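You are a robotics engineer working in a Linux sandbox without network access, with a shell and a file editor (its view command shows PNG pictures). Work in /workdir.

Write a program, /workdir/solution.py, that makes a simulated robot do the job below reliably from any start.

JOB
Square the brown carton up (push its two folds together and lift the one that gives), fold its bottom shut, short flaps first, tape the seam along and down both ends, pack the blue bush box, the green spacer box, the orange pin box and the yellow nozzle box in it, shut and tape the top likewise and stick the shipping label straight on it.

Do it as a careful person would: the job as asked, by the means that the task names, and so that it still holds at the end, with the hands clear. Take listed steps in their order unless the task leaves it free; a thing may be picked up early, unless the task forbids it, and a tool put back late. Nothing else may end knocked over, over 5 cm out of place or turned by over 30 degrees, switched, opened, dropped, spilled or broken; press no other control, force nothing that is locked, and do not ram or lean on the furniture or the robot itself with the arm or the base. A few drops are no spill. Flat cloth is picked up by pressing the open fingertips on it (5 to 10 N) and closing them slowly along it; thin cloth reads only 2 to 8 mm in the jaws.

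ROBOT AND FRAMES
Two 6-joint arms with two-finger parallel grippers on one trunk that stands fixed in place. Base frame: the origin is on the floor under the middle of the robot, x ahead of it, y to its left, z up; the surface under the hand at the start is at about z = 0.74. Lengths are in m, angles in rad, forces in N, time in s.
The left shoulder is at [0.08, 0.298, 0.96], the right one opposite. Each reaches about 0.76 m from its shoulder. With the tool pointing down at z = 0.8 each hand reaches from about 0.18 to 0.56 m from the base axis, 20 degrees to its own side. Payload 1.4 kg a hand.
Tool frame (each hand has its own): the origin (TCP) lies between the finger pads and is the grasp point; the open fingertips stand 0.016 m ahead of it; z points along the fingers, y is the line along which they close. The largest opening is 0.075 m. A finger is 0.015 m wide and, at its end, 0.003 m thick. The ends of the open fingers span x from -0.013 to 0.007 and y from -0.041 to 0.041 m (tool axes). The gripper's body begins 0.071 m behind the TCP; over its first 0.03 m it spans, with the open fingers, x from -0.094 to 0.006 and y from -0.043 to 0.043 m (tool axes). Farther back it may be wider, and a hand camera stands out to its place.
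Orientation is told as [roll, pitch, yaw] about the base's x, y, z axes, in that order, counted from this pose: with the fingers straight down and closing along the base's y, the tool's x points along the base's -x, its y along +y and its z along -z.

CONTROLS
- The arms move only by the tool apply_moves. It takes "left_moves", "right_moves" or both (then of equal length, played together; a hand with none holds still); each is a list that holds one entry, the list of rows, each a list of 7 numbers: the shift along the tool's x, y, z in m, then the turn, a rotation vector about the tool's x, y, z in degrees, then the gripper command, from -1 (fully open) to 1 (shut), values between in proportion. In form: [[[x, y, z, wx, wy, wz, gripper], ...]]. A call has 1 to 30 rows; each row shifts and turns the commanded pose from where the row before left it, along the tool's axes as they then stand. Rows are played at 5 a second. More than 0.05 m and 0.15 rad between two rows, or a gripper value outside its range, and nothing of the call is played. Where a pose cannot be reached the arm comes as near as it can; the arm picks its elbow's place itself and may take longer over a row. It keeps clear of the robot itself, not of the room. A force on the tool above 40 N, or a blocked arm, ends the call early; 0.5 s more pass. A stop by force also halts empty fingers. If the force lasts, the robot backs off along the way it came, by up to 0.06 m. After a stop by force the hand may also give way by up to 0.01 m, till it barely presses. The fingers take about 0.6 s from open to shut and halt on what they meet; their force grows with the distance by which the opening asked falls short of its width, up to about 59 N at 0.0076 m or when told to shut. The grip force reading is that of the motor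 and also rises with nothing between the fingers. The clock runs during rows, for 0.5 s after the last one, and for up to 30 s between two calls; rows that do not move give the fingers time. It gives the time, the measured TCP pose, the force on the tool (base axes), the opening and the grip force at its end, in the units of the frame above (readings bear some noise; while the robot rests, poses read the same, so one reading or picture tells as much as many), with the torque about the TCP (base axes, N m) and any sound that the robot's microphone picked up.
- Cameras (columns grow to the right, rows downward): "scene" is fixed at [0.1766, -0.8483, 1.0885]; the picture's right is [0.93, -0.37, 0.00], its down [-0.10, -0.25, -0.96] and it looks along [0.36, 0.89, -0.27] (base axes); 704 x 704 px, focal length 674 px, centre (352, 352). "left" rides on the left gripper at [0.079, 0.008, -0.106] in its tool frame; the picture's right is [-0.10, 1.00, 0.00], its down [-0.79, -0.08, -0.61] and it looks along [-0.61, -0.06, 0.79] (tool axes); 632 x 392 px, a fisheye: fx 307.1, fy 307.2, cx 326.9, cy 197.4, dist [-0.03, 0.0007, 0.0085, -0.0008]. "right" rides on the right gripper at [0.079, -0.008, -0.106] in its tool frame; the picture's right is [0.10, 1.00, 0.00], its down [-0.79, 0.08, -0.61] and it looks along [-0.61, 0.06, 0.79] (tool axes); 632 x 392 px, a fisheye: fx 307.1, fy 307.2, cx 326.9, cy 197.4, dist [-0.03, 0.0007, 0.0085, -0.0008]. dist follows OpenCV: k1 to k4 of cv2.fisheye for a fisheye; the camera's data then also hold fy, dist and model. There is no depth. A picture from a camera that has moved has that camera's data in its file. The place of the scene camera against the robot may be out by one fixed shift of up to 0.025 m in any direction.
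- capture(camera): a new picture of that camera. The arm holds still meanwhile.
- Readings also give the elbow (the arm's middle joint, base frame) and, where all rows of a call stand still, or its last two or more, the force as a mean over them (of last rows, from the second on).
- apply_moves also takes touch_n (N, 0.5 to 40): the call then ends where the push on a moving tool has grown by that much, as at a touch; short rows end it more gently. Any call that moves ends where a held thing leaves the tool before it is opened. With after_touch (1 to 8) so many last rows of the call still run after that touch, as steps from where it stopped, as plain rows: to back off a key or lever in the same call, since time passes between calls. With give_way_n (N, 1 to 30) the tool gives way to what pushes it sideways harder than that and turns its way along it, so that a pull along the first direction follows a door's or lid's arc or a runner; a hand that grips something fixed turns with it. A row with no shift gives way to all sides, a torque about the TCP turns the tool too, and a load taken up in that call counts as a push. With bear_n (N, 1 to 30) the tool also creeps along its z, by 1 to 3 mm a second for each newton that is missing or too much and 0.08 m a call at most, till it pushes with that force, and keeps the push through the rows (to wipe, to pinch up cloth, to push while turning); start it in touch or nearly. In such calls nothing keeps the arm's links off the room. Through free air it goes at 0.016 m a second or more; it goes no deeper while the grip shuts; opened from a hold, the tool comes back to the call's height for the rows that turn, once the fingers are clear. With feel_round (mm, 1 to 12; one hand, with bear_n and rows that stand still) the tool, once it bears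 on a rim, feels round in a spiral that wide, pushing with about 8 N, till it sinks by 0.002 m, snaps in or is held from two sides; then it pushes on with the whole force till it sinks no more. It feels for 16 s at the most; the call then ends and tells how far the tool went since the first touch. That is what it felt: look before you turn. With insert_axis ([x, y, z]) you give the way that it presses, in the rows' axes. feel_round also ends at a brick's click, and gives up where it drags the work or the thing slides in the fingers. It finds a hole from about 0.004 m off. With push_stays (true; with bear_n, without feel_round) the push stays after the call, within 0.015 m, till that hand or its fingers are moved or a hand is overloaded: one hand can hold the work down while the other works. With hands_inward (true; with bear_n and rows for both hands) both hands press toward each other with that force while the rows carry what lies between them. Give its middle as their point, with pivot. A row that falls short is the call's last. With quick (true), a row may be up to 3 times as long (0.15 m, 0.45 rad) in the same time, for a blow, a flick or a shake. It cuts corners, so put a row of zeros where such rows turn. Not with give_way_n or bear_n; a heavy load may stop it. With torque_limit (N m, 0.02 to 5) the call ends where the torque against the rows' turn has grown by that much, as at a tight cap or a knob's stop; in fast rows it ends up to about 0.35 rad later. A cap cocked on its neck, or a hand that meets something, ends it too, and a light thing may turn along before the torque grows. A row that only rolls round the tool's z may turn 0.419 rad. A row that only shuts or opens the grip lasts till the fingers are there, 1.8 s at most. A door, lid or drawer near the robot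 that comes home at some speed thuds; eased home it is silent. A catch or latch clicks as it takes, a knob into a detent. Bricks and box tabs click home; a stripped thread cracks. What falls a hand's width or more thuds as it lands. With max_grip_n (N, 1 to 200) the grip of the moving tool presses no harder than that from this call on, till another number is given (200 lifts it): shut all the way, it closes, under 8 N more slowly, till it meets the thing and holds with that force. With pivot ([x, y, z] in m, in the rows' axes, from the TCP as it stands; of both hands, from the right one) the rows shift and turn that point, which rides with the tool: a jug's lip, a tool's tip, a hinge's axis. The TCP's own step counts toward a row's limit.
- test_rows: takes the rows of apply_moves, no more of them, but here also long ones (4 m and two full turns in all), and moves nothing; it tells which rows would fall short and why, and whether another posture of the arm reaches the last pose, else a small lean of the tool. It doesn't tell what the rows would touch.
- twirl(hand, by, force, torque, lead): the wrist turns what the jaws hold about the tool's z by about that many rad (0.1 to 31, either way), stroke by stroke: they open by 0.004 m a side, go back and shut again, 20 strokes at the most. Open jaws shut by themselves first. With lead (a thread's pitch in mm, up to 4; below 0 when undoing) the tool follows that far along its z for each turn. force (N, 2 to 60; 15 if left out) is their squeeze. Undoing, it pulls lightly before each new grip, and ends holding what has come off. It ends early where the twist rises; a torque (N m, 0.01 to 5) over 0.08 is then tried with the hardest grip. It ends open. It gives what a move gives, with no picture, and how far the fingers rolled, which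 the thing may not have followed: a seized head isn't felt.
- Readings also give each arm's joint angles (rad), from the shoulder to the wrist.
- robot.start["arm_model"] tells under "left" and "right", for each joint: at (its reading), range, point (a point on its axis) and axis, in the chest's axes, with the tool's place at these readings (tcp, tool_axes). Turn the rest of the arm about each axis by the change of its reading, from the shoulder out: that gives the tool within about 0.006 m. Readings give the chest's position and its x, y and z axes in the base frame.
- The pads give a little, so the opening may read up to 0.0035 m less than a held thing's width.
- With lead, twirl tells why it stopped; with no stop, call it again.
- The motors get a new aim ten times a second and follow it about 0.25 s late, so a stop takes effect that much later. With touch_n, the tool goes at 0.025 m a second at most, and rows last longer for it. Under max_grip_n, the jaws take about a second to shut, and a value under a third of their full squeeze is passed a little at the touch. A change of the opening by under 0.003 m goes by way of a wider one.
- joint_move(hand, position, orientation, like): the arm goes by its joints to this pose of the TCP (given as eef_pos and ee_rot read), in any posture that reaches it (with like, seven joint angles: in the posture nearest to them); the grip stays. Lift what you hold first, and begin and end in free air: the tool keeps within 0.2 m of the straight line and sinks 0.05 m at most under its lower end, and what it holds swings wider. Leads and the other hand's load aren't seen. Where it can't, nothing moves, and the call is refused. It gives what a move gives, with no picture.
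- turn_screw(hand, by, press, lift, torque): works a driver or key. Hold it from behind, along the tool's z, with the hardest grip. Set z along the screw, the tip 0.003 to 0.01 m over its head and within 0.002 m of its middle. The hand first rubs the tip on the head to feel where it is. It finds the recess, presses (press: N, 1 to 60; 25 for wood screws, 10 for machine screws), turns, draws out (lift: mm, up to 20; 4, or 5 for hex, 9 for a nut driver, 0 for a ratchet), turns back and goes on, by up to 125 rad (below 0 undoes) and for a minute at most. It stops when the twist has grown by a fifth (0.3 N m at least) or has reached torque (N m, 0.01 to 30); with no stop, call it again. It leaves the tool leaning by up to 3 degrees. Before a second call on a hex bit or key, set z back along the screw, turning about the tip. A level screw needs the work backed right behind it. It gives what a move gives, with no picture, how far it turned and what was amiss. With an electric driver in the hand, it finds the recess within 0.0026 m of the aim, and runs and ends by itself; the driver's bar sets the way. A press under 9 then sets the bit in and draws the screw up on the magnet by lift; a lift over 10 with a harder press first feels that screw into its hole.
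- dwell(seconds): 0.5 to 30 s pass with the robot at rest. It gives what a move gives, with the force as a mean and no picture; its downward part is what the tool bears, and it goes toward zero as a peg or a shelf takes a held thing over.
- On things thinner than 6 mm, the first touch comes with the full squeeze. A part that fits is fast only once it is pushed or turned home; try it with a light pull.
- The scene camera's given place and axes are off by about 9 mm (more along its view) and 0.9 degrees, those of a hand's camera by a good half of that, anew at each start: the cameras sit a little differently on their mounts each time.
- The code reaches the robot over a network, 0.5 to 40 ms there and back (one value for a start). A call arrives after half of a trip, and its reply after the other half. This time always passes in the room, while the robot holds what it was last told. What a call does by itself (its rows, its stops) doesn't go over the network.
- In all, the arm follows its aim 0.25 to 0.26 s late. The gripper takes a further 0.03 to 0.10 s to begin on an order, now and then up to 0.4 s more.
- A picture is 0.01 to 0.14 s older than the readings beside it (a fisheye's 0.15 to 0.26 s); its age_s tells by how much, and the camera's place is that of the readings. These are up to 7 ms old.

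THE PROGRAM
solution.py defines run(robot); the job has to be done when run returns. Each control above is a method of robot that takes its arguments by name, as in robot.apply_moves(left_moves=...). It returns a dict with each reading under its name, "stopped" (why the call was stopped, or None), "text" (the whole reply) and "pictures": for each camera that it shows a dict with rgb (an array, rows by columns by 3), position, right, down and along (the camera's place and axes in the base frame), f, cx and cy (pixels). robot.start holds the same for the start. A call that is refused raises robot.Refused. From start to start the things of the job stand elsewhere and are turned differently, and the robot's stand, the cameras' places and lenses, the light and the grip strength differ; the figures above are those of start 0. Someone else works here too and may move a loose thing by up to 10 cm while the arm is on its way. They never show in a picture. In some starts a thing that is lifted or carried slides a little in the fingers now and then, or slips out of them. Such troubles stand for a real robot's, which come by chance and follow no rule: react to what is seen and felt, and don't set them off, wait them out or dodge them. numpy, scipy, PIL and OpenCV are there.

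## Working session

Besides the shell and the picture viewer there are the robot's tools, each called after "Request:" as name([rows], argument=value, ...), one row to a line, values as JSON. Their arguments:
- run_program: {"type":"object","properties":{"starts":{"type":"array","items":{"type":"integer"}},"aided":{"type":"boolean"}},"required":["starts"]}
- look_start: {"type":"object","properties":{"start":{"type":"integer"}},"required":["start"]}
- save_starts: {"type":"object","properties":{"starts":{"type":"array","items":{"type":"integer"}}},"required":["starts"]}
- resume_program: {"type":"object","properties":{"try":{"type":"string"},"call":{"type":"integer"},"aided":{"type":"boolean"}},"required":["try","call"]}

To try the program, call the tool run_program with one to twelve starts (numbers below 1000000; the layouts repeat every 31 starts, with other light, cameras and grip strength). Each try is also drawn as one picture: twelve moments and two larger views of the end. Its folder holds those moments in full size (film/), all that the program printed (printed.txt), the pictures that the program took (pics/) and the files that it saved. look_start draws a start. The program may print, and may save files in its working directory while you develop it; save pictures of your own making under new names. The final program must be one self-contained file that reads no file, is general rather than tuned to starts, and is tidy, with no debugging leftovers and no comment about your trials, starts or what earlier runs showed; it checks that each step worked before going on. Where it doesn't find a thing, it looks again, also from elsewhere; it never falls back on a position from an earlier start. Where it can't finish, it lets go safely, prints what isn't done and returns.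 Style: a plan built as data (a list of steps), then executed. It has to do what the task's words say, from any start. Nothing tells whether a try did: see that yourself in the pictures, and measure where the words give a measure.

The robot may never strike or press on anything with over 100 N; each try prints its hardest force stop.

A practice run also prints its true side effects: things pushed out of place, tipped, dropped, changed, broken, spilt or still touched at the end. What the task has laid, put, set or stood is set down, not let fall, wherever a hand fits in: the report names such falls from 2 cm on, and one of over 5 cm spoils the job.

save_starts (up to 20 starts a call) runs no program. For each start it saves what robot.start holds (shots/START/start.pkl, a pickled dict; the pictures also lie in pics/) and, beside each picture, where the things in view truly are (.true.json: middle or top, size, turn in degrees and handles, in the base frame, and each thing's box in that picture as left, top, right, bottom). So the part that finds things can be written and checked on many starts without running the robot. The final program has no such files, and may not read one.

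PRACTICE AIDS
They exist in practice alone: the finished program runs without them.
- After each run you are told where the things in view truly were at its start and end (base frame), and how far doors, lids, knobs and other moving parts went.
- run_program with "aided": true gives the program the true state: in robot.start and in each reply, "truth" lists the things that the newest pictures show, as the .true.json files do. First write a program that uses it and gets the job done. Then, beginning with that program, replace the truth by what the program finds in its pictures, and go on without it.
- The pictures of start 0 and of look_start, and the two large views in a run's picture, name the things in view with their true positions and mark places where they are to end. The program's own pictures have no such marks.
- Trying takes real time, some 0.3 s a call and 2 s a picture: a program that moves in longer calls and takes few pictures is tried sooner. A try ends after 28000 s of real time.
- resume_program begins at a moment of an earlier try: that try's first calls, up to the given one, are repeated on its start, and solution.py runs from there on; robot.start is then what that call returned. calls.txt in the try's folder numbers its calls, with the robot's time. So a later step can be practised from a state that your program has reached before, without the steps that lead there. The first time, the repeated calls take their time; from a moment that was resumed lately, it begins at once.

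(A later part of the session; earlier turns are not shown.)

```bash
cd /workdir && cat src/d_things.py src/c_fit.py; cat lg.sh fl.sh v.sh ed.py h.py
```

```text
BOXES = {"blue": (0.080, 0.050, 0.038), "green": (0.080, 0.045, 0.034),
         "orange": (0.075, 0.040, 0.030), "yellow": (0.070, 0.045, 0.036)}
LONG, SHORT, FLAP, BOARD = 0.24, 0.17, 0.086, 0.0035
HINGE = 0.047
HALF_LONG, HALF_SHORT = LONG / 2 + BOARD, SHORT / 2 + BOARD
HALF_TUBE, HALF_SHUT = HINGE + BOARD + FLAP, HINGE + 0.0055
HALF_FLAT = 0.207
LABEL = (-0.057, 0.057, -0.038, 0.038)
FEEDER = (-0.027, 0.083, -0.06, 0.06, 0.0, 0.075)
BIN = (-0.118, 0.118, -0.075, 0.075, 0.0, 0.125)
HANDLE = (-0.059, 0.069, -0.009, 0.009, -0.018, 0.013)
HUB, ROLLER = vec(0.13, 0.025, 0.0), vec(0.235, -0.033, 0.0)
GUN_HEIGHT = 0.029
WORKTOP = (0.15, 0.88, -0.85, 0.6)
LOOSE = (0.05, 0.05, 30.0)


def grown(area, margin):
    return tuple(vec(*area[:4]) + margin * vec(-1, 1, -1, 1))


def quads(first, count):
    return [tuple(range(4 * i, 4 * i + 4)) for i in range(first, first + count)]


def finger_shape(hand):
    sections = ((0.016, -0.003, 0.007, 0.0031), (-0.003, -0.019, 0.0042, 0.0081), (-0.04, -0.0424, 0.013, 0.0126))
    corners = np.array([(x, side * (OPENING / 2 + y), z) for side in (-1, 1) for z, back, front, thick in sections
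                        for x, y in ((back, 0), (front, 0), (front, thick))])
    faces = [(0, 1, 2), (9, 10, 11)] + [(i, i + 1, i + 4, i + 3) for i in (0, 1, 3, 4, 9, 10, 12, 13)]
    return Shape(lambda _: corners, [("dark", faces)], (), (), hand)


def flat_shape(values, wall=2.0, leeway=0.01):
    """The flat carton about its middle, or half open by the angle `wall`. The fold that gives lies at -y."""
    def build(v):
        y, z = -SHORT * cos(v[3]), SHORT * sin(v[3]) + 0.002
        profile = ((0.2045, 0.002), (0.2045, 0.005), (y + 0.205, z + BOARD), (y - 0.0365, z + BOARD), (y - 0.0365, z), (-0.035, 0.002))
        return placed(*v[:3]) @ [(x, *point) for x in (-0.1375, 0.1375) for point in profile]

    return Shape(build, [("card", prism(0, 6))], (*values, wall), (*LOOSE, leeway))


def flat_layers():
    area = (-HALF_TUBE, HALF_TUBE, -HALF_FLAT, HALF_FLAT)
    return [("card", 0.01, 1, area), ("card", 0.01, -0.5, grown(area, 0.04), area)]


def box_area(size):
    return -size[0] / 2, size[0] / 2, -size[1] / 2, size[1] / 2


def box_shape(name, size, label_up, floor, values):
    corners = np.vstack([block(*box_area(size), 0, size[2]), rectangle(*grown(box_area(size), -0.006), size[2])])
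    parts = [(name, BLOCK_FACES)] + [("white", quads(2, 1))] * label_up
    return Shape(lambda v: placed(*v, floor) @ corners, parts, values, LOOSE)


def box_layers(name, size, label_up, floor):
    area, z = box_area(size), size[2] + floor - TABLE
    inner = grown(area, -0.007)
    if not label_up:
        return [(name, z, 1, area), (name, z - size[2] / 2, -1, grown(area, 0.035), grown(area, 0.015))]
    return [(name, z, 2, area, grown(area, -0.006)), (name, z, -1, inner), ("white", z, 0.5, inner),
            (name, z, -0.5, grown(area, 0.02), grown(area, 0.004))]


def prism(first, count):
    """The faces of a prism whose two ends have `count` corners each, numbered from `first` on."""
    one, other = first + np.arange(2 * count).reshape(2, count)
    return [tuple(one), tuple(other)] + list(zip(one, np.roll(one, 1), np.roll(other, 1), other))


def gun_corners():
    section = [(side * y, side * z) for side in (1, -1) for y, z in ((0.008, -0.015), (0.011, -0.011), (0.011, 0.011), (0.008, 0.015))]
    rings = [HUB + turn(EZ, a) @ vec(radius, 0, z) for radius, z in ((0.038, 0.024), (0.055, 0.024), (0.055, -0.024))
             for a in range(0, 360, 15)]
    return np.array([(x, *point) for x in HANDLE[:2] for point in section] + rings)


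GUN_PARTS = [("red", prism(0, 8) + [tuple(range(16, 40))]), ("tape", prism(40, 24))]


def gun_shape(values):
    corners = gun_corners()
    return Shape(lambda v: placed(*v, TABLE + GUN_HEIGHT) @ corners, GUN_PARTS[:1], values, LOOSE)


def gun_layers():
    hub = (HUB[0], HUB[0], HUB[1], HUB[1])
    return [("red", 0.045, 1, HANDLE[:4]), ("red", 0.055, 1, grown(hub, 0.028)),
            ("tape", 0.05, 0.5, grown(hub, 0.05), grown(hub, 0.036))]


def feeder_shape(values):
    """The feeder about the middle of its label, whose free end points along -x."""
    corners = np.vstack([block(*FEEDER), rectangle(*LABEL, FEEDER[5])])
    return Shape(lambda v: placed(*v) @ corners, [("dark", BLOCK_FACES), ("white", quads(2, 1))], values, LOOSE)


def feeder_layers():
    top, on_top = FEEDER[5], (FEEDER[0], *LABEL[1:])
    return [("white", top, 1, LABEL), ("dark", top, 1.5, FEEDER[:4], on_top)]


def bin_layers():
    return [("blue", 0.02, 1, BIN[:4]), ("blue", 0.11, 1, BIN[:4]), ("blue", 0.07, -0.5, grown(BIN, 0.02), BIN[:4])]


def carton_corners(shear, upper, lower):
    """The erected carton about its middle: walls and flaps in the order -x, -y, +x, +y."""
    across = vec(np.sin(np.radians(shear)), np.cos(np.radians(shear)), 0)
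    ring = [a * HALF_LONG * EX + b * HALF_SHORT * across for a, b in ((-1, 1), (-1, -1), (1, -1), (1, 1))]
    corners = []
    for i, (a, b) in enumerate(zip(ring, np.roll(ring, -1, 0))):
        along, rise = unit(b - a), (HINGE + BOARD * (i % 2)) * EZ
        inward = np.cross(EZ, along)
        corners += [a - rise, b - rise, b + rise, a + rise]
        a, b = a + BOARD * along, b - BOARD * along
        for end, angle in ((1, np.radians(upper[i])), (-1, np.radians(lower[i]))):
            flap = FLAP * (np.sin(angle) * inward + end * np.cos(angle) * EZ)
            corners += [p + end * rise for p in (a, b, b + flap, a + flap)]
    return np.array(corners)


def carton_shape(values, resting, height, upper, lower, shear=0.0, shear_spread=5.0, flap_spread=5.0):
    """The carton turned by `resting` with its middle `height` over the table.

    Its numbers are x, y, yaw, the shear and the angles of the four upper and the four lower flaps."""
    def build(v):
        return (placed(*v[:3]) @ Pose(height * EZ, resting)) @ carton_corners(v[3], v[4:8], v[8:])

    spread = (*LOOSE, shear_spread, *np.broadcast_to(flap_spread, 4), 2, 2, 2, 2)
    return Shape(build, [("card", quads(0, 12))], (*values, shear, *upper, *lower), spread)


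def outline_matches(view, corners, faces, mask, hidden, reach):
    """Pair points on a shape's outline with the mask's edge, looking `reach` pixels to either side.

    Returns each point as a mix of the corners, its outward normal, the pixel found, and how many were sought."""
    cover = view.paint(corners[list(face)] for face in faces)
    pixels = view.project(corners)
    mixes, ends = [], np.eye(len(corners))
    for a, b in {tuple(sorted(edge)) for face in faces for edge in zip(face, np.roll(face, 1))}:
        count = int(np.clip(np.linalg.norm(pixels[a] - pixels[b]) / 6, 1, 30))
        share = ((np.arange(count) + 0.7) / (count + 0.4))[:, None]
        mixes.append([ends[a] + t * (ends[b] - ends[a]) for t in (share, share + 0.01)])
    mix, further = np.concatenate(mixes, axis=1)
    at = view.project(mix @ corners)
    normal = (view.project(further @ corners) - at)[:, ::-1] * vec(1, -1)
    normal /= np.linalg.norm(normal, axis=1, keepdims=True) + 1e-12
    side = sample(cover, at - 2.5 * normal) - sample(cover, at + 2.5 * normal)
    keep = (np.abs(side) > 0.8) & (sample(hidden, at, 1) == 0)
    mix, at, normal = mix[keep], at[keep], (normal * np.sign(side)[:, None])[keep]
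    if not keep.any():
        return mix, normal, at, 0
    steps = np.arange(-reach - 5, reach + 6)
    lines = at[:, None] + steps[None, :, None] * normal[:, None]
    leaving = ndimage.correlate1d(sample(mask, lines), vec(1, 1, 1, 0, -1, -1, -1) / 3, axis=1, mode="nearest")
    blocked = ndimage.maximum_filter1d(sample(hidden, lines, 1), 7, axis=1) > 0
    slope = np.linalg.norm(np.gradient(sample(view.image, lines), axis=1), axis=2)
    good = (leaving > 0.5) & ~blocked & (np.abs(steps) <= reach)
    nearest = np.argmax(np.where(good, 2 + leaving - 0.7 * np.abs(steps) / reach, 0), axis=1)
    weight = (slope * (np.abs(steps - steps[nearest][:, None]) <= 2)) ** 4 + 1e-20
    found = at + normal * ((weight @ steps) / weight.sum(1))[:, None]
    ok = good.any(1)
    return mix[ok], normal[ok], found[ok], len(ok)


BLOCK_FACES = [(0, 1, 2, 3), (4, 5, 6, 7), (0, 1, 5, 4), (1, 2, 6, 5), (2, 3, 7, 6), (3, 0, 4, 7)]


def rectangle(x0, x1, y0, y1, z=0.0):
    return np.array([(x0, y0, z), (x1, y0, z), (x1, y1, z), (x0, y1, z)], float)


def block(x0, x1, y0, y1, z0, z1):
    return np.vstack([rectangle(x0, x1, y0, y1, z) for z in (z0, z1)])


def placed(x, y, yaw, z=TABLE):
    return Pose((x, y, z), turn(EZ, yaw))


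def nudged(pose, change):
    return Pose(pose.p + change[:3], Rotation.from_rotvec(change[3:]).as_matrix() @ pose.R)


class Shape:
    """Something whose corners follow from a few numbers, the first three mostly x, y and yaw.

    `parts` pairs a colour with the faces whose joint outline it fills; `spread` is how far each
    number may lie off its guess; `carrier` is the hand in whose tool axes the corners are given."""

    def __init__(self, build, parts, values, spread, carrier=None):
        self.build, self.parts, self.carrier = build, parts, carrier
        self.values, self.spread = vec(*values), vec(*spread)
        self.sought = self.agreeing = 0
        self.doubt = self.spread

    @property
    def place(self):
        return placed(*self.values[:3])

    @property
    def agreement(self):
        return self.agreeing / (self.sought + 5)


class Sight:
    """Takes pictures, fits shapes to them and learns the errors of joints and camera mounts."""

    SLOTS = {"left": slice(0, 12), "right": slice(12, 24), "scene": slice(24, 30)}
    ARM_ERRORS = np.r_[[0.06] * 6, [0.005] * 3, [0.006] * 3]
    SCENE_ERRORS = np.r_[[0.02] * 3, [0.016] * 3]
    ARM_PLAY = vec(0.004, 0.003, 0.003, 0.007, 0.008, 0.01)
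    SCENE_PLAY = np.r_[[0.001] * 3, [0.001] * 3]

    def __init__(self, arms):
        self.arms = arms
        self.errors = np.zeros(30)
        self.white = {name: white_of(np.asarray(p["rgb"])) for name, p in arms.robot.start["pictures"].items()}

    def look(self, *cameras):
        return [self.view(name, self.arms.robot.capture(camera=name)["pictures"][name]) for name in cameras]

    def view(self, name, picture):
        view = View(picture, self.white[name])
        view.name, view.play, view.mount = name, np.zeros(6), view.pose
        view.angles = {h: arm_posture(h, self.arms.reading(h))[0] for h in HANDS}
        if name in HANDS:
            view.mount = self.arms.reading(name).inv() @ view.pose
        view.beyond, view.widths = view.hidden, {h: round(self.arms.width(h), 3) for h in HANDS}
        self.hide_arms(view)
        return view

    def hide_arms(self, view):
        self.aim(view)
        view.hidden = view.beyond.copy()
        for h in HANDS:
            view.hide(arm_balls(h, view.tools[h], view.widths[h]))

    def aim(self, view):
        """Put the camera where the errors say; returns how it shifts and turns with each of them."""
        errors = self.errors[self.SLOTS[view.name]]
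        angles = {h: view.angles[h] + self.errors[self.SLOTS[h]][:6] + view.play * (h == view.name) for h in HANDS}
        view.tools = {h: arm_pose(h, angles[h]) for h in HANDS}
        if view.name not in HANDS:
            view.pose = nudged(view.mount, errors + view.play)
            return np.eye(6)
        tool, joints = view.tools[view.name], twists(view.name, angles[view.name])
        view.pose = tool @ nudged(view.mount, errors[6:])
        joints[:, :3] += np.cross(joints[:, 3:], view.pose.p - tool.p)
        return np.vstack([joints, np.kron(np.eye(2), tool.R.T)])

    def error_prior(self):
        """Inverse covariance of the errors; the joints' offsets nearly cancel at the fingertips."""
        prior = np.diag(np.r_[self.ARM_ERRORS, self.ARM_ERRORS, self.SCENE_ERRORS] ** -2)
        for h in HANDS:
            shifts = twists(h, arm_posture(h, Pose((0.34, 0.3 * SIDE[h], 0.87), DOWN))[0])[:, :3] / 0.0025
            first = self.SLOTS[h].start
            prior[first:first + 6, first:first + 6] += shifts @ shifts.T
        return prior

    def fit(self, views, shapes, reaches=(12, 6, 3), learn=False):
        """Move the shapes (and, to learn, the cameras) till their outlines lie on those in the views."""
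        ends = 30 + np.cumsum([0] + [len(s.values) for s in shapes] + [6] * len(views))
        slots = {id(item): np.arange(a, b) for item, a, b in zip([*shapes, *views], ends, ends[1:])}
        plays = [self.ARM_PLAY if v.name in HANDS else self.SCENE_PLAY for v in views]
        prior = np.diag(np.concatenate([np.full(30, 1e-6)] + [s.spread for s in shapes] + plays) ** -2)
        guess = np.concatenate([self.errors] + [s.values for s in shapes] + [np.zeros(6 * len(views))])
        if learn:
            prior[:30, :30], guess[:30] = self.error_prior(), 0
        now = np.concatenate([self.errors] + [s.values for s in shapes] + [v.play for v in views])
        for reach in reaches:
            matches = [(view, shape, *found) for view in views for shape in shapes
                       for found in self.matches(view, shape, reach)]
            for _ in range(3):
                normal, slope = prior.copy(), prior @ (now - guess)
                motions = {id(v): self.aim(v) for v in views}
                built = {id(s): np.array([s.build(s.values + step) for step in
                                          1e-4 * np.eye(len(s.values) + 1, len(s.values), -1)]) for s in shapes}
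                for shape in shapes:
                    shape.sought = shape.agreeing = 0
                for view, shape, mix, outward, found, sought in matches:
                    points = mix @ built[id(shape)]
                    points = view.tools[shape.carrier] @ points if shape.carrier else points
                    probed = np.sum((view.project(points[0] + 1e-5 * np.eye(4, 3, -1)[:, None]) - found) * outward, -1)
                    miss, pull = probed[0], (probed[1:] - probed[0]).T / 1e-5
                    by_error = -np.c_[pull, np.cross(points[0] - view.pose.p, pull)] @ motions[id(view)].T
                    by_error[:, :6] *= shape.carrier != view.name
                    by_value = np.sum((points[1:] - points[0]) * pull, -1).T / 1e-4
                    rows = np.c_[by_error, by_value, by_error[:, :6]]
                    index = np.r_[np.arange(30)[self.SLOTS[view.name]], slots[id(shape)], slots[id(view)]]
                    weight = 0.5 / (max(0.8, reach / 4) ** 2 + miss ** 2)
                    normal[np.ix_(index, index)] += rows.T @ (rows * weight[:, None])
                    slope[index] += rows.T @ (weight * miss)
                    shape.sought += sought
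                    shape.agreeing += np.sum(np.abs(miss) < 2)
                now = now - np.linalg.solve(normal, slope)
                self.errors = now[:30]
                for shape in shapes:
                    shape.values = now[slots[id(shape)]]
                for view in views:
                    view.play = now[slots[id(view)]]
        doubt = np.sqrt(np.diag(np.linalg.inv(normal)))
        for shape in shapes:
            shape.doubt = doubt[slots[id(shape)]]
        for view in views:
            self.aim(view)
        self.arms.offsets = {h: self.errors[self.SLOTS[h]][:6] for h in HANDS}

    def heed(self, views):
        """Till the next fit, also allow for the play that the arms had in these views."""
        for view in views:
            if view.name in HANDS:
                self.arms.offsets[view.name] = self.errors[self.SLOTS[view.name]][:6] + view.play

    def matches(self, view, shape, reach):
        if shape.carrier in HANDS and not len(shape.values) and shape.carrier != view.name:
            return []
        self.aim(view)
        corners = shape.build(shape.values)
        corners = view.tools[shape.carrier] @ corners if shape.carrier else corners
        hidden = view.hidden if len(shape.values) else view.beyond
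        return [outline_matches(view, corners, faces, view.solid(colour), hidden, reach)
                for colour, faces in shape.parts]


CELL = 0.003


def level_grid(region, z):
    x0, x1, y0, y1 = region
    x, y = np.meshgrid(np.arange(x0, x1, CELL), np.arange(y0, y1, CELL))
    return np.dstack([x, y, np.full_like(x, z)])


def evidence(views, colour, points):
    """From -1 to 1: how far the views agree that the points show the colour."""
    votes, seen = 0.0, 0.3
    for view in views:
        pixels = view.project(points)
        votes = votes + sample((2.0 * view.mask(colour) - 1) * ~view.hidden, pixels)
        seen = seen + sample(~view.hidden, pixels)
    return votes / seen


def search(views, layers, region, yaws):
    """The x, y and yaw at which a pattern fits best, and its score from -1 to 1.

    Each layer gives a colour, a height, a weight and a rectangle, less a second one if there is one."""
    half = int(1.42 * max(np.abs(layer[3]).max() for layer in layers) / CELL) + 1
    patch = level_grid((-half * CELL, (half + 0.5) * CELL) * 2, 0)
    maps = [evidence(views, colour, level_grid(region, TABLE + z)) for colour, z, *_ in layers]
    best = (-1.0, None)
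    for yaw in yaws:
        x, y, _ = (patch @ turn(EZ, yaw)).transpose(2, 0, 1)
        score = 0
        for seen, (_, _, weight, *areas) in zip(maps, layers):
            kernel = np.logical_xor.reduce([(x > x0) & (x < x1) & (y > y0) & (y < y1) for x0, x1, y0, y1 in areas])
            score = score + weight * cv2.filter2D(seen, -1, kernel / kernel.sum(), borderType=cv2.BORDER_CONSTANT)
        row, column = np.unravel_index(np.argmax(score), score.shape)
        best = max(best, (score.max() / sum(abs(layer[2]) for layer in layers),
                          (region[0] + column * CELL, region[2] + row * CELL, yaw)))
    return best[::-1]
#!/bin/bash
# lg.sh [from] [to] : compact log of latest run (RUN= prefix)
d=$(ls -d /workdir/runs/* | tail -1); [ -n "$RUN" ] && d=$(ls -d /workdir/runs/$RUN*|head -1)
awk -v a=${1:-0} -v b=${2:-9999} '/^#/{n=substr($1,2)+0} n>=a && n<=b' $d/log.txt | grep -v " left$\| right$\| scene$" | grep -v "${SKIP:-XXXX}" | sed -E 's/ t[0-9]+ [a-z_<>]+:[0-9]+>/ /; s/\.0([], ])/\1/g; s/, / /g; s/ c\[[-0-9 ]*\] t90//; s/w0 //g; s/ [a-z]bf=90//g; s/ [a-z_]*:([0-9]+) / :\1 /' | cut -c1-${W:-170}
#!/bin/bash
RUN=$1 W=300 ./lg.sh $2 $3 | grep -v "^   fit.*a0.[345]" | grep -v " :78 " | sed -E 's/c\[[-0-9 ]*\] t[0-9]+ //; s/ 9[12][0-9]\] y/] y/; s/ w[0-9.]+//g; s/( -?[0-9]+){4}\] a/] a/; s/ [a-z]tf=-?[0-9]+//g; s/ :[0-9]+ / /' | awk '/fit/{f=$0;next} {if(f)print f; f=""; print}' | cut -c1-${W:-150}
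#!/bin/bash
# v.sh cols width crop glob... (latest run)
d=$(ls -d /workdir/runs/* | tail -1); [ -n "$RUN" ] && d=$(ls -d /workdir/runs/$RUN*); cd $d
rm -f /workdir/m.png; c=$1; w=$2; crop=$3; shift 3; fs=""
for g in "$@"; do for f in $g; do if [[ $f == *scene* && $crop != - ]]; then fs="$fs $f@$crop"; else fs="$fs $f"; fi; done; done
python3 /workdir/mont.py $c $w $fs
def sub(f,a,b,n=1):
    import glob
    p=glob.glob('/workdir/src/'+f+'*')[0] if len(f)==1 else f; s=open(p).read()
    assert s.count(a)>=1,('missing',a[:60]); assert n!=1 or s.count(a)==1,('several',a[:60])
    open(p,'w').write(s.replace(a,b))
def cut(f,a,b,new):
    import glob
    p=glob.glob('/workdir/src/'+f+'*')[0] if len(f)==1 else f; s=open(p).read()
    i=s.index(a); j=s.index(b,i+1) if b else len(s)
    open(p,'w').write(s[:i]+new+s[j:])
import sys; sys.path.insert(0,'/workdir')
from dev import *
def run(robot): harness(robot)
```

```bash
cd /workdir && cat src/f_bench.py src/e_poses.py; RUN=083_start57 ./lg.sh 85 135
```

```text
class Block:
    """A cuboid to keep clear of."""

    def __init__(self, pose, bounds):
        self.pose, self.bounds = pose, vec(*bounds)
        self.local = pose.inv()

    def clearance(self, balls):
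        at = self.local @ balls[:, :3]
        beyond = np.maximum(self.bounds[::2] - at, at - self.bounds[1::2])
        return np.min(np.linalg.norm(np.maximum(beyond, 0), axis=1) + np.minimum(beyond.max(1), 0) - balls[:, 3])

    def rim(self):
        """Points round its sides, as balls without size."""
        corners = rectangle(*self.bounds[:5])
        points = np.linspace(corners, np.roll(corners, 1, 0), 4, endpoint=False).reshape(-1, 3) + 0.005 * EZ
        return np.c_[self.pose @ points, np.zeros(len(points))]


def box_block(place, size):
    return Block(place, (*box_area(size), 0, size[2]))


def block_round(shape):
    corners = shape.place.inv() @ shape.build(shape.values)
    return Block(shape.place, np.c_[corners.min(0) - 0.003, corners.max(0) + 0.003].ravel())


def flat_block(place):
    return Block(place, (-HALF_TUBE, HALF_TUBE, -HALF_FLAT, HALF_FLAT, 0, 0.012))


def standing_block(place, spare=0.0, height=0.19):
    return Block(placed(*place.p[:2], place.yaw), (*grown(box_area((2 * HALF_LONG, 2 * HALF_SHORT)), spare), 0, height))


def tube_of(flat):
    return flat.moved(flat.R @ EY * (HALF_FLAT - LONG / 2 - 0.002))


def flat_of(tube):
    return tube.moved(tube.p - tube_of(tube).p)


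class Bench:
    """What is known of the table and the things on it, and where there is room."""

    def __init__(self):
        self.edge = self.end = None
        self.bin = self.feeder = self.gun = self.gun_home = self.gun_taken = self.flat = None
        self.boxes, self.sizes, self.label_up = {}, dict(BOXES), dict.fromkeys(BOXES, True)
        self.carton = self.standing = self.flaps = None
        self.bottom_down, self.wall, self.shear = False, 0.0, 0.0
        self.squaring = self.work = None

    def stand(self, place, flaps):
        """Note where the carton stands (the middle of its upper opening, x along it) and its upper flaps' angles."""
        self.standing, self.flaps = place, flaps
        self.carton = standing_block(place, 0.004, place.p[2] + max(0.015, FLAP * cos(min(flaps))) + 0.004 - TABLE)

    def named(self):
        found = {"table": Block(Pose(), (self.edge, 1.5, -1, 1, 0, TABLE - 0.003)),
                 "stand": Block(Pose(), (-0.3, 0.165, -0.445, 0.445, 0, 0.868)),
                 "mast": Block(Pose(), (-0.07, 0, -0.03, 0.03, 0.8, 1.8)),
                 "board": Block(Pose((self.edge + 0.455, 0, TABLE), turn(EY, 25)), (0, 0.1, -0.6, 0.3, 0, 0.4)),
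                 "bin": Block(self.bin, BIN), "feeder": Block(self.feeder, FEEDER),
                 "label": Block(self.feeder, (*LABEL, FEEDER[5] - 0.01, FEEDER[5])),
                 "rolls": Block(placed(*self.gun_home.p[:2], 0), (-0.06, 0.22, -0.3, -0.1, 0, 0.05)),
                 "gun": self.gun and Block(self.gun, (HUB[0] - 0.05, 0.19, -0.045, 0.08, 0, 0.058)),
                 "handle": self.gun and Block(self.gun, (HANDLE[0], 0.25, -0.04, 0.01, 0, 0.05)),
                 "carton": self.carton}
        found.update({name: box_block(place, self.sizes[name]) for name, place in self.boxes.items()})
        return found

    def obstacles(self, *skip):
        return [thing for name, thing in self.named().items() if thing and name not in skip]

    def fixtures(self):
        return self.obstacles("table", "carton", *BOXES)

    def choose_places(self):
        """Pick where the carton is squared up, and where it is folded, taped and packed."""
        fixed, x = self.fixtures(), max(0.39, self.edge + 0.12)

        def squaring_room(tube):
            hands = [min(margin(h, cradle(h, tube, angle, 0.008), CRADLE_GAP, fixed) for angle in (0, 22, 45)) for h in HANDS]
            hands += [max(margin(h, clamp(h, tube.moved(0.11 * EZ), HALF_LONG + 0.025, 60, slant), 0.05, fixed)
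                          for slant in (40, 55)) for h in HANDS]
            rims = [chain((-HALF_TUBE, y, z, 0), (HALF_TUBE, y, z, 0), 8)
                    for y, z in ((-0.3, 0.01), (0.12, 0.01), (0.19, 0.07), (0.24, 0.12))]
            swept = carried(tube, np.vstack(rims))
            rooms = np.minimum(hands + [thing.clearance(swept) for thing in fixed], 0.025)
            return rooms.sum() + 3 * rooms.min() - 0.05 * np.hypot(*(tube.p[:2] - (x + 0.02, -0.17))) - 2e-4 * abs(tube.yaw)

        self.squaring = max((placed(x + ahead, y, yaw) for ahead in (-0.02, 0, 0.02) for yaw in (-14, -7, 0, 7)
                             for y in np.arange(-0.24, 0, 0.02)), key=squaring_room)

        def work_room(place):
            rim = standing_block(place).rim() + (0, 0, 0.04, 0)
            near = min(thing.clearance(rim) for thing in fixed)
            stretch = np.linalg.norm((place.p - shoulder("left"))[:2])
            return min(near, 0.05) - max(stretch - 0.548, 0) - 0.2 * abs(place.p[1] + 0.12)

        self.work = max((placed(max(0.41, x - 0.01), y, -28) for y in np.arange(-0.14, -0.04, 0.01)), key=work_room)

    def work_space(self):
        """The room that the carton will sweep."""
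        swept = [standing_block(self.work, 0.03)]
        if self.flat:
            goal, stood = flat_of(self.squaring), self.squaring.turned(EZ, -90)
            swept += [flat_block(self.flat.toward(goal, share)) for share in (0.3, 0.6)]
            swept += [flat_block(goal.moved(0.045 * goal.R[:, 1]))]
            swept += [standing_block(stood.toward(self.work, share), 0.015) for share in (0, 0.3, 0.6, 0.8)]
        return swept

    def grasps(self, hand, name, place, ways, obstacles):
        """Yield the ways to take a box, best first: the pose, the gap and how the box then sits."""
        width = self.sizes[name][1]
        for _, take, hold in box_grips(self.sizes[name], ways):
            pose = place @ take
            if joint_room(hand, pose) > 0.08:
                for gap in (min(OPENING, width + 0.026), width + 0.015):
                    if all(clearance(hand, backed_off(pose, d), gap, obstacles) > 0.003 for d in (0, 0.03, 0.07)):
                        yield pose, gap, hold
                        break

    def in_the_way(self, name, place, spare=0.0):
        rim = box_block(place, self.sizes[name]).rim()
        return min(zone.clearance(rim) for zone in self.work_space()) < spare

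    def handy(self, name, place, ways=PACKING_WAYS):
        """Whether a box there can later be taken for packing."""
        return any(self.grasps("left", name, place, ways, self.obstacles("carton", name) + [standing_block(self.work, 0.01)]))

    def parking_places(self, name):
        """Yield free places for a box: roomy ones first, and of those the ones furthest out of the way."""
        others = self.obstacles("table", name)
        spots = product(np.arange(self.edge + 0.045, 0.62, 0.0125), np.arange(-0.05, self.end - 0.035, 0.0125))
        spots = sorted(spots, key=lambda s: np.hypot(s[0] - self.edge - 0.07, s[1] - self.end + 0.04))
        for (least, most), (x, y), yaw in product(((0.022, 1), (0.011, 0.022)), spots, (0, -30, -60, 25)):
            place = placed(x, y, yaw)
            rim = box_block(place, self.sizes[name]).rim()
            if (least < min(thing.clearance(rim) for thing in others) <= most and not self.in_the_way(name, place, 0.01)
                    and self.handy(name, place, PACKING_WAYS[:1])):
                yield place

    def relay_places(self):
        """Places on the flat carton where the right hand can leave a box for the left."""
        return [placed(*(self.flat @ vec(x, y, 0))[:2], yaw, TABLE + 0.01)
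                for y in (0.14, 0.11) for x in (-0.03, 0.02, 0.07) for yaw in (0, 15, 30)]

    def route_for(self, name, hand):
        """A grasp of the box and a place where that hand can set it down, or None."""
        obstacles = self.obstacles(name)
        places = list(islice(self.parking_places(name), 60))
        if hand == "right":
            places = self.relay_places() if places and self.flat and self.boxes[name].p[2] == TABLE else []
        for pose, gap, hold in self.grasps(hand, name, self.boxes[name], ANY_WAYS, obstacles):
            for place in places:
                if all(margin(hand, backed_off(place @ hold, d), self.sizes[name][1] + 0.014, obstacles) > 0.006
                       for d in (0.004, 0.05)):
                    return (pose, gap, hold), place
        return None


def clearance(hand, pose, gap, obstacles):
    balls = arm_balls(hand, pose, round(gap, 3))
    return min([thing.clearance(balls) for thing in obstacles] + [body_gap(hand, pose, gripper_balls(0.0))])


def margin(hand, pose, gap, obstacles):
    """The lesser of the clearance and the room in the joints, a radian counting as 0.1 m."""
    return min(0.1 * joint_room(hand, pose), clearance(hand, pose, gap, obstacles))


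CRADLE_GAP, WIDE_CRADLE = 0.014, 0.026
CLAMP_GAPS = {"left": 0.0, "right": 0.06}
# Slant, pitch and the share of the carton's roll that the hand follows. Under about 50 degrees of slant the
# slippery finger touches in place of its pad.
CLAMP_STYLES = {"left": [(62, pitch, share) for share in (0, 0.25, 0.5, -0.25) for pitch in (30, 45, 60, 15, 75, 0)],
                "right": list(product((62, 70), (70, 80, 60, 90, 50, 100, 40, 30), (1,)))}


def cradle_gap(hand, angle):
    return CRADLE_GAP if angle < 30 else {"left": 0.002, "right": 0.032}[hand]


def cradle(hand, tube, angle=0.0, off=0.0, up=0.0):
    """The slightly open fingers round a fold of the lying carton, whose end walls stand at `angle`.

    With the inner finger resting on the flat carton, the outer one's tip is level with the fold's hinge,
    where a push opens it best. `tube` is the middle of the wall on the table."""
    if hand == "left":
        tilt = np.interp(angle, (0, 4, 22, 45), (18, 26, 40, 32))
        tip = vec(0, LONG / 2 + 0.006 * (angle >= 30), 0.003)
    else:
        tilt, depth = np.interp(angle, (0, 4, 30), (17, 25, 38)), np.interp(angle, (22, 60, 90), (0, 0.004, 0.012))
        slope, beyond = max(angle, 90 - tilt), np.interp(angle, (22, 45), (0, BOARD))
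        fold = vec(0, -LONG / 2, BOARD) + turn(EX, -max(angle, 2)) @ vec(0, -SHORT, -beyond)
        tip = fold + vec(0, depth * cos(slope) / sin(slope), -depth)
    axes = turn(EX, -SIDE[hand] * tilt) @ hanging(0, 3 + 14 * sin(min(angle, 90)) * (hand == "right"))
    return tube @ fingertip(tip + vec(0, SIDE[hand] * off, up), axes, SIDE[hand] * cradle_gap(hand, angle) / 2)


def clamp(hand, middle, half, pitch, slant):
    """The fingertips' edge on a wall `half` beside `middle`, turned by `pitch` about the line between the hands."""
    inward, ahead = -SIDE[hand] * EY, vec(sin(pitch), 0, -cos(pitch))
    axes = tool_axes(sin(slant) * inward + cos(slant) * ahead, np.cross(ahead, inward))
    return middle @ fingertip(-half * inward - 0.007 * axes[:, 0], axes)


def watching(hand, target, place):
    """The pose at `place` from which the hand's camera sees the target clear of the fingers, and how poorly."""
    def rated(lean, tilt):
        pose = Pose(place, turn(EZ, out) @ turn(EY, -tilt) @ hanging(aside, lean))
        x, y, along = pose.inv() @ target - CAMERA
        return pose, abs(0.34 + np.arctan2(x, along)) + 0.5 * np.arctan2(y, along) ** 2 + 0.004 * tilt

    out = bearing(hand, place)
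    aside = np.clip(wrap(np.degrees(np.arctan2(*(target - place)[1::-1])) - out), -88, 88)
    choices = sorted((rated(lean, tilt) for lean in range(-20, 80, 5) for tilt in (0, 15, 30, 45)), key=lambda choice: choice[1])
    return next((choice for choice in choices if joint_room(hand, choice[0]) > 0.12), (choices[0][0], np.inf))


def box_grips(size, ways):
    """For each (lean, roll, skew, shift) and either end: its cost, the pose that takes a box and how it then sits."""
    grips = []
    for (lean, roll, skew, shift), end in product(ways, (0, 180)):
        tip = vec(shift + 0.01 * sin(lean), 0, max(0.013, size[2] - 0.02) + 0.006 * sin(lean) ** 2)
        take = fingertip(tip + 0.01 * abs(sin(roll)) * EZ, turn(EZ, skew) @ turn(EX, roll) @ hanging(0, lean))
        cost = abs(lean - 30) / 20 + (roll / 12) ** 2 + (skew / 15) ** 2 + (shift / 0.015) ** 2
        grips.append((cost, placed(0, 0, end, 0) @ take, fingertip(tip, hanging(0, lean))))
    return sorted(grips, key=lambda grip: grip[0])


PACKING_WAYS = tuple(product((22, 32, 40, 47), (0, -10, 10, -18, 18), (0, -18, 18), (0, 0.012)))
ANY_WAYS = tuple(product((-10, 5, 22, 35, 45, 52, 57), (0, -10, 10, -20, 20), (0, -20, 20), (0, 0.012, -0.014, -0.026)))


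def backed_off(pose, distance):
    """The pose drawn back and up within the plane between the fingers."""
    up = unit(EZ - pose.R[:, 1] * pose.R[2, 1])
    return pose.moved(distance * unit(up - pose.R[:, 2]))
#85 :78 |l [412 29 889] F[-1 2 0] c[464 -168 742] t0 in[420 -165 828] y-93 rw=85
#86 :78 |l [466 -16 845] F[-2 1 2] c[464 -168 742] t0 in[420 -165 828] y-93 
#87 :78 |r [453 -334 845] F[-2 2 2] w60.1 c[464 -168 742] t0 in[420 -165 828] y-93 rw=85
   fit card [469 -174] [-3 5 1 -3 1 -0 -0 -0 -3 0] a0.85 n403
#91 :264 |l [467 -39 846] F[0 9 0] |r [459 -313 844] F[0 -6 0] w60.1 c[466 -174 742] t0 in[422 -172 829] y-93 rw=90
#92 :267 |l [525 28 876] F[0 -1 0] |r [459 -281 872] F[-2 2 2] w60.1 in[478 -123 921] y-102 rw=90
#93 :78 |l [383 -11 1085] F[5 -3 3] in[478 -123 921] y-102 rw=90
#94 :78 |l [375 -14 1056] F[2 -2 3] in[478 -123 921] y-102 rw=90
#95 :78 |r [318 -193 1042] F[-2 0 -1] w60.1 in[478 -123 921] y-102 rw=90
#96 :78 |r [319 -195 1058] F[2 0 3] w60.1 in[478 -123 921] y-102 rw=90
   fit card [479 -121] [-13 -1 -1 1 -0 -2 -1 -0 -1 1] a0.85 n492
   fit card [530 -126] [-12 -0 -6 0 -2 -1 6 -0 5 0] a0.43 n471
   fit card [534 -130] [-9 1 -12 0 -4 -3 6 -0 7 0] a0.41 n485
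   fit card [524 -122] [-17 -2 -2 -3 0 0 2 0 -0 0] a0.33 n437
   fit card [530 -126] [-12 -0 -6 0 -2 -1 5 -0 5 0] a0.43 n473
   fit card [534 -125] [-13 -1 -7 0 -9 -3 1 -0 4 0] a0.42 n495
   fit card [531 -126] [-12 -0 -6 0 -2 -2 6 -0 5 0] a0.43 n472
   fit card [530 -126] [-12 -0 -6 0 -2 -2 4 -0 5 0] a0.42 n479
   fit card [531 -126] [-12 -1 -6 0 -2 -1 6 -1 5 0] a0.43 n469
   fit card [448 -102] [-18 -1 0 0 4 0 2 0 0 2] a0.31 n474
   fit card [530 -127] [-12 -0 -6 0 -3 -2 0 -0 5 0] a0.40 n449
   fit card [479 -121] [-13 -1 -1 1 -0 -2 -1 -0 -1 1] a0.85 n489
#100 t208 :3 rw=90
== 4 bring it to the working place
#101 :78 |r [270 -331 1017] F[0 0 0] w60.1 rw=90
#102 :78 |l [403 -69 1048] F[-4 3 -2] w44.5 rw=90
   fit card [478 -121] [-103 -1 -3 3 0 -3 -2 1 -0 -0] a0.88 n456
#106 :49 |l [405 -70 997] F[3 -1 1] w2.5 in[476 -123 921] y-103 fbf=3 rw=90
#107 :73 |l [388 -133 1046] F[-2 4 -2] w45.4 in[460 -79 921] y-31 rw=77
   fit card [475 -86] [-31 12 -0 1 -1 -4 -1 -1 1 1] a0.83 n379
#111 :78 |r [270 -331 1017] F[0 0 0] w60.1 in[460 -79 921] y-31 rw=77
#112 :78 |l [486 3 1044] F[-1 0 0] w45.4 in[460 -79 921] y-31 rw=77
   fit card [463 -76] [-31 -0 1 1 -1 -2 -0 -1 -1 -0] a0.80 n495
#116 :49 |l [475 15 995] F[-2 1 0] w2.7 rw=77
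#117 :73 |l [471 19 1045] F[0 1 -2] w45.1 rw=77
   fit card [467 -72] [-29 2 1 0 -1 1 -0 -1 -1 0] a0.79 n511
#121 t233 :3 rw=77
== 5 fold the bottom shut
#122 :78 |l [317 -16 1036] F[1 -2 2] rw=77
#123 :78 |r [589 -157 1036] F[-6 -1 -3] rw=77
   fit card [479 -83] [-29 12 -1 1 -1 -1 -1 -2 -0 0] a0.93 n360
#127 :167 |l [318 -16 1156] F[-2 2 -4] w19.9 |r [584 -156 1152] F[-6 0 -4] rw=77
   fit card [479 -82] [-29 12 45 -1 45 -2 -1 -3 -0 0] a0.72 n296
#131 :78 |r [270 -330 1018] F[2 0 2] in[462 -74 921] y-29 rw=77
#132 :78 |l [487 9 1047] F[-2 2 -1] w44.9 in[462 -74 921] y-29 rw=77
   fit card [470 -71] [-31 -1 36 0 45 -0 -1 -3 1 -0] a0.78 n435
```

```bash
cd /workdir && for d in runs/083* runs/080* runs/07[5-9]*; do [ -f $d/log.txt ] && grep -q "^== 4" $d/log.txt && echo $d $(awk '/^== 4/{p=1} /^== 5/{p=0} p' $d/log.txt | grep -o "y-[0-9]* .*rw=[0-9]*" | sed 's/ [a-z]*f=-*[0-9]*//g' | uniq | tr '\n' ';'); done
```

```text
runs/083_start35
runs/083_start36
runs/083_start37
runs/083_start45
runs/083_start46
runs/083_start53
runs/083_start55
runs/083_start57
runs/080_start35
runs/080_start37
runs/080_start52
runs/080_start53
runs/076_start13
runs/076_start17
runs/076_start21
runs/076_start3
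runs/076_start4
runs/078_start13
runs/078_start17
runs/078_start22
runs/078_start3
runs/078_start4
```

```bash
cd /workdir && cat src/k_tape.py
```

```text
PLAIN_GRIP = Pose((0.035, 0, -0.008), hanging(0, 30))
TAPING_GRIP = Pose((0.04, 0, -0.008), hanging(180, -11))
GUN_WEIGHT, GUN_MIDDLE = 5.0 * EZ, vec(0.1, 0.01, 0)
GUN_GAP = 0.05
GUN_BALLS = np.vstack([chain((-0.045, 0, 0, 0.016), (0.06, 0, 0, 0.016), 5),
                       [(*(HUB + turn(EZ, a) @ vec(0.033, 0, 0)), 0.026) for a in range(0, 360, 45)],
                       *(chain((0.185, 0, z, 0.013), (*ROLLER[:2], z, 0.013), 3) for z in (-0.013, 0.013))])
ROLLER_RADIUS = 0.012
END, TOP = HALF_LONG + ROLLER_RADIUS, 2 * BOARD + ROLLER_RADIUS

# The roller's way: along the seam, height, the gun's tilt, and its push along the seam and upward.
UP_FAR_END = ((END + 0.03, 0.03, 10, 0, 0), (END + 0.025, -0.041, 3, 0, 0), (END + 0.008, -0.041, 3, 0, 0),
              *((END, z, 3, -5, 0) for z in (-0.041, -0.041, -0.036, -0.025, -0.014, -0.003, 0.007)),
              (END + 0.005, 0.011, 3, 0, 0), (END, TOP + 0.015, 10, 0, 0))
FAR_HALF = ((0.119, TOP + 0.012, 15, 0, 0), *((u, TOP, 15, 0, -6) for u in (0.119, 0.115, *np.linspace(0.11, 0.03, 6))))
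NEAR_HALF = tuple((u, TOP, tilt, 0, -6) for u, tilt in np.linspace((0.015, 17), (-0.115, 45), 9))
DOWN_NEAR_END = ((-0.125, TOP + 0.008, 48, 0, 0), (-END - 0.012, TOP, 52, 0, 0), (-END - 0.012, -0.012, 55, 0, 0),
                 *(dab for z in (-0.016, -0.011, -0.022, -0.031, -0.04) for dab in
                   ((-END - 0.005, z, 55, 0, 0), (-END, z, 55, 5, 0))))
TEAR_OFF = ((-END - 0.02, -0.05, 50, 0, 0), (-END - 0.05, -0.01, 20, 0, 0), (-END - 0.03, 0.09, 20, 0, 0))
SEAM = ([(vec(u, 0, 2 * BOARD), EZ) for u in np.linspace(-0.11, 0.11, 12)]
        + [(vec(end * HALF_LONG, 0, z), end * EX) for end in (-1, 1) for z in (-0.008, -0.023, -0.038)])


def gun_frame(place, lift=0.0):
    return place.moved((GUN_HEIGHT + lift) * EZ)


def bearing_gun(gun, grip, push=(0, 0, 0)):
    """What to command so that the gun stands at its pose while its roller pushes."""
    return loaded("right", gun @ grip, GUN_WEIGHT + push, gun @ ROLLER, np.cross(gun.R @ (GUN_MIDDLE - ROLLER), GUN_WEIGHT))


def gun_on(carton, along, z, tilt):
    """The gun with its roller over the seam, the handle leading toward the near end by `tilt`."""
    R = turn(EY, -tilt) @ np.column_stack([-EZ, EX, -EY])
    return carton @ Pose(vec(along, 0, z) - R @ ROLLER, R)


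def holds_gun(job):
    return 0.014 < job.arms.width("right") < 0.028


def gun_rest(bench):
    """A place near the gun's own where it can be taken the way round that taping needs."""
    obstacles = bench.obstacles("gun", "handle", "table", "carton") + [standing_block(bench.work, 0.035)]
    home = bench.gun_home

    def merit(place):
        gun = gun_frame(place)
        reach = min(joint_room("right", (gun @ grip).moved(z * EZ)) for grip in (PLAIN_GRIP, TAPING_GRIP) for z in (0, 0.06))
        room = min(thing.clearance(carried(gun, GUN_BALLS)) for thing in obstacles)
        shift, angle = home.apart(place)
        return min(reach, 0.2) + 5 * min(room, 0.03, place.p[0] - bench.edge) - 0.5 * shift - 0.03 * angle

    return max((placed(home.p[0] + x, home.p[1] + y, home.yaw + angle) for angle in range(0, 91, 10)
                for x in (0, -0.03, 0.03) for y in (0, -0.04, -0.08, 0.04)), key=merit)


def take_gun(job, grip):
    arms, bench = job.arms, job.bench
    for _ in range(5):
        planned = bench.gun
        if grip is TAPING_GRIP and joint_room("right", gun_frame(planned) @ grip) < 0.05:
            shift_gun(job, gun_rest(bench))
            continue
        job.travel("right", backed_off(gun_frame(planned) @ grip, 0.09), GUN_GAP)
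        bench.gun = job.find("gun", "right", planned)
        gun = gun_frame(bench.gun)
        if np.all(np.less(arms.aim("right").apart(backed_off(gun @ grip, 0.09)), (0.02, 0.15))):
            if not arms.go("right", backed_off(gun @ grip, 0.05), gun @ grip, speed=0.1):
                arms.play([{"right_gap": 0.0, "rows": 5}], max_grip_n=200)
            if holds_gun(job):
                arms.go("right", *(bearing_gun(gun.moved(z * EZ), grip) for z in (0, 0.012)), speed=0.08)
            if holds_gun(job):
                bench.gun_taken, bench.gun, job.loads["right"] = (bench.gun, grip), None, carried(grip.inv(), GUN_BALLS)
                return bench.gun_taken[0]
            arms.play([{"right_gap": GUN_GAP, "rows": 3}, {"right": backed_off(gun @ grip, 0.07)}])
    raise Failed("the tape gun cannot be taken")


def lay_gun(job, place, grip):
    """Lower the gun, which hangs over its place, and let go."""
    arms, pose = job.arms, gun_frame(place) @ grip
    arms.go("right", bearing_gun(gun_frame(place, 0.015), grip), speed=0.1)
    arms.go("right", bearing_gun(gun_frame(place), grip), pose, touch_n=12)
    arms.play([{"right_gap": GUN_GAP, "rows": 4}, {"right": backed_off(pose, 0.09)}], speed=0.1)
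    job.bench.gun, job.loads["right"] = place, None


def shift_gun(job, place):
    take_gun(job, PLAIN_GRIP)
    lay_gun(job, place, PLAIN_GRIP)


def return_gun(job):
    bench = job.bench
    for _ in range(3):
        if np.all(np.less(bench.gun.apart(bench.gun_home), (0.015, 0.15))):
            return
        shift_gun(job, bench.gun_home)
        bench.gun = job.find("gun", "right", bench.gun)
    raise Failed("the tape gun does not lie in its place")


def seen_grip(job, grip):
    """How the gun truly sits in the fingers."""
    def slid(v):
        return Pose(R=turn(EY, v[2])) @ grip.inv() @ Pose((v[0], 0, v[1]))

    corners = gun_corners()
    shape = Shape(lambda v: slid(v) @ corners, GUN_PARTS, (0, 0, 0), (0.01, 0.001, 6), "right")
    job.sight.fit(job.sight.look("left", "scene"), [shape], (30, 15, 6, 3))
    return slid(shape.values).inv() if shape.agreement > 0.4 else grip


def roll_tape(job, way, grip, allowances):
    """Lead the roller along its way. For each push, `allowances` keeps what makes up for the arm's give
    across that push and for where the card was met along it."""
    arms, carton = job.arms, job.bench.standing
    for along, z, tilt, ahead, up in way:
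        gun, push = gun_on(carton, along, z, tilt), carton.R @ vec(ahead, 0, up)
        shift = allowances.get((ahead, up), allowances[0, 0])
        if arms.go("right", bearing_gun(gun.moved(shift), grip, push), speed=0.06) or not holds_gun(job):
            raise Failed("the tape gun was held up")
        miss = gun @ ROLLER - arms.pose("right") @ grip.inv() @ ROLLER
        inward = np.outer(push, push) / max(push @ push, 1)
        shift = (np.eye(3) - inward) @ (shift + 0.7 * miss) + inward @ (allowances[0, 0] - miss)
        allowances[ahead, up] = np.clip(shift, -0.025, 0.025)


def lay_strip(job):
    """Tape up the far end, along the seam and down the near end, while the left hand keeps the carton down."""
    arms, carton = job.arms, job.bench.standing
    place = take_gun(job, TAPING_GRIP)
    job.travel("right", bearing_gun(gun_on(carton, *UP_FAR_END[0][:3]), TAPING_GRIP))
    grip, allowances = seen_grip(job, TAPING_GRIP), {(0, 0): np.zeros(3)}
    roll_tape(job, UP_FAR_END, grip, allowances)
    grip = seen_grip(job, grip)
    roll_tape(job, FAR_HALF, grip, allowances)
    hold = carton @ fingertip(vec(0.03, 0.055, 2 * BOARD), hanging(-45, 37))
    aside = hold.moved(carton.R @ vec(-0.04, 0.12, 0.04))
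    arms.play([{"left": straddle(carton)}, {"left": straddle(carton).ahead(-0.03)},
               {"left": straddle(carton, 0.02, 0.14).ahead(-0.03), "left_gap": 0.0}, {"left": aside}], speed=0.12)
    roll_tape(job, NEAR_HALF, grip, allowances)
    arms.go("left", hold.moved(0.03 * EZ), speed=0.12)
    arms.bear("left", hold, -15 * EZ)
    roll_tape(job, DOWN_NEAR_END + TEAR_OFF, grip, allowances)
    arms.go("left", hold, hold.moved(0.03 * EZ), aside, speed=0.12)
    job.travel("right", bearing_gun(gun_frame(place, 0.05), grip))
    lay_gun(job, place, grip)


def tape_contrast(views, carton, point, outward):
    """How much more strongly coloured the seam is there than the card beside it; None where it is not seen."""
    row = carton @ (point + np.outer((-0.05, -0.04, 0.04, 0.05, -0.012, -0.004, 0.004, 0.012), EY))
    for view in sorted(views, key=lambda v: -unit(v.pose.p - row[0]) @ carton.R @ outward):
        pixels = view.project(row)
        clear, colour = sample(view.hidden, pixels, 1) == 0, sample(view.saturation, pixels)
        if unit(view.pose.p - row[0]) @ carton.R @ outward > 0.15 and clear[:4].sum() > 1 and clear[4:].sum() > 1:
            return np.median(colour[4:][clear[4:]]) - np.median(colour[:4][clear[:4]])
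    return None


def is_taped(job):
    """Look at the seam and both ends, from further places as long as a stretch is hidden."""
    bench, views = job.bench, []
    for left, right in (((-0.17, 0.06, 0.09), (0.22, -0.15, 0.06)), ((-0.12, 0.12, 0.15), (0.14, -0.13, 0.14))):
        for h, place in zip(HANDS, (left, right)):
            target = bench.standing @ vec(-0.05 * SIDE[h], 0, 0)
            job.travel(h, watching(h, target, bench.standing @ place)[0], OPENING)
        views += job.sight.look(*HANDS, "scene")
        find_carton(job, SHUT, views=views)
        contrasts = [tape_contrast(views, bench.standing, *spot) for spot in SEAM]
        if None not in contrasts:
            break
    return min(bench.flaps[1::2]) > 75 and all(contrast > 0.07 for contrast in contrasts if contrast is not None)


def tape_seam(job):
    for attempt in range(3):
        if attempt:
            fold_flaps(job)
        lay_strip(job)
        if is_taped(job):
            return
    raise Failed("the tape does not cover the seam")
```

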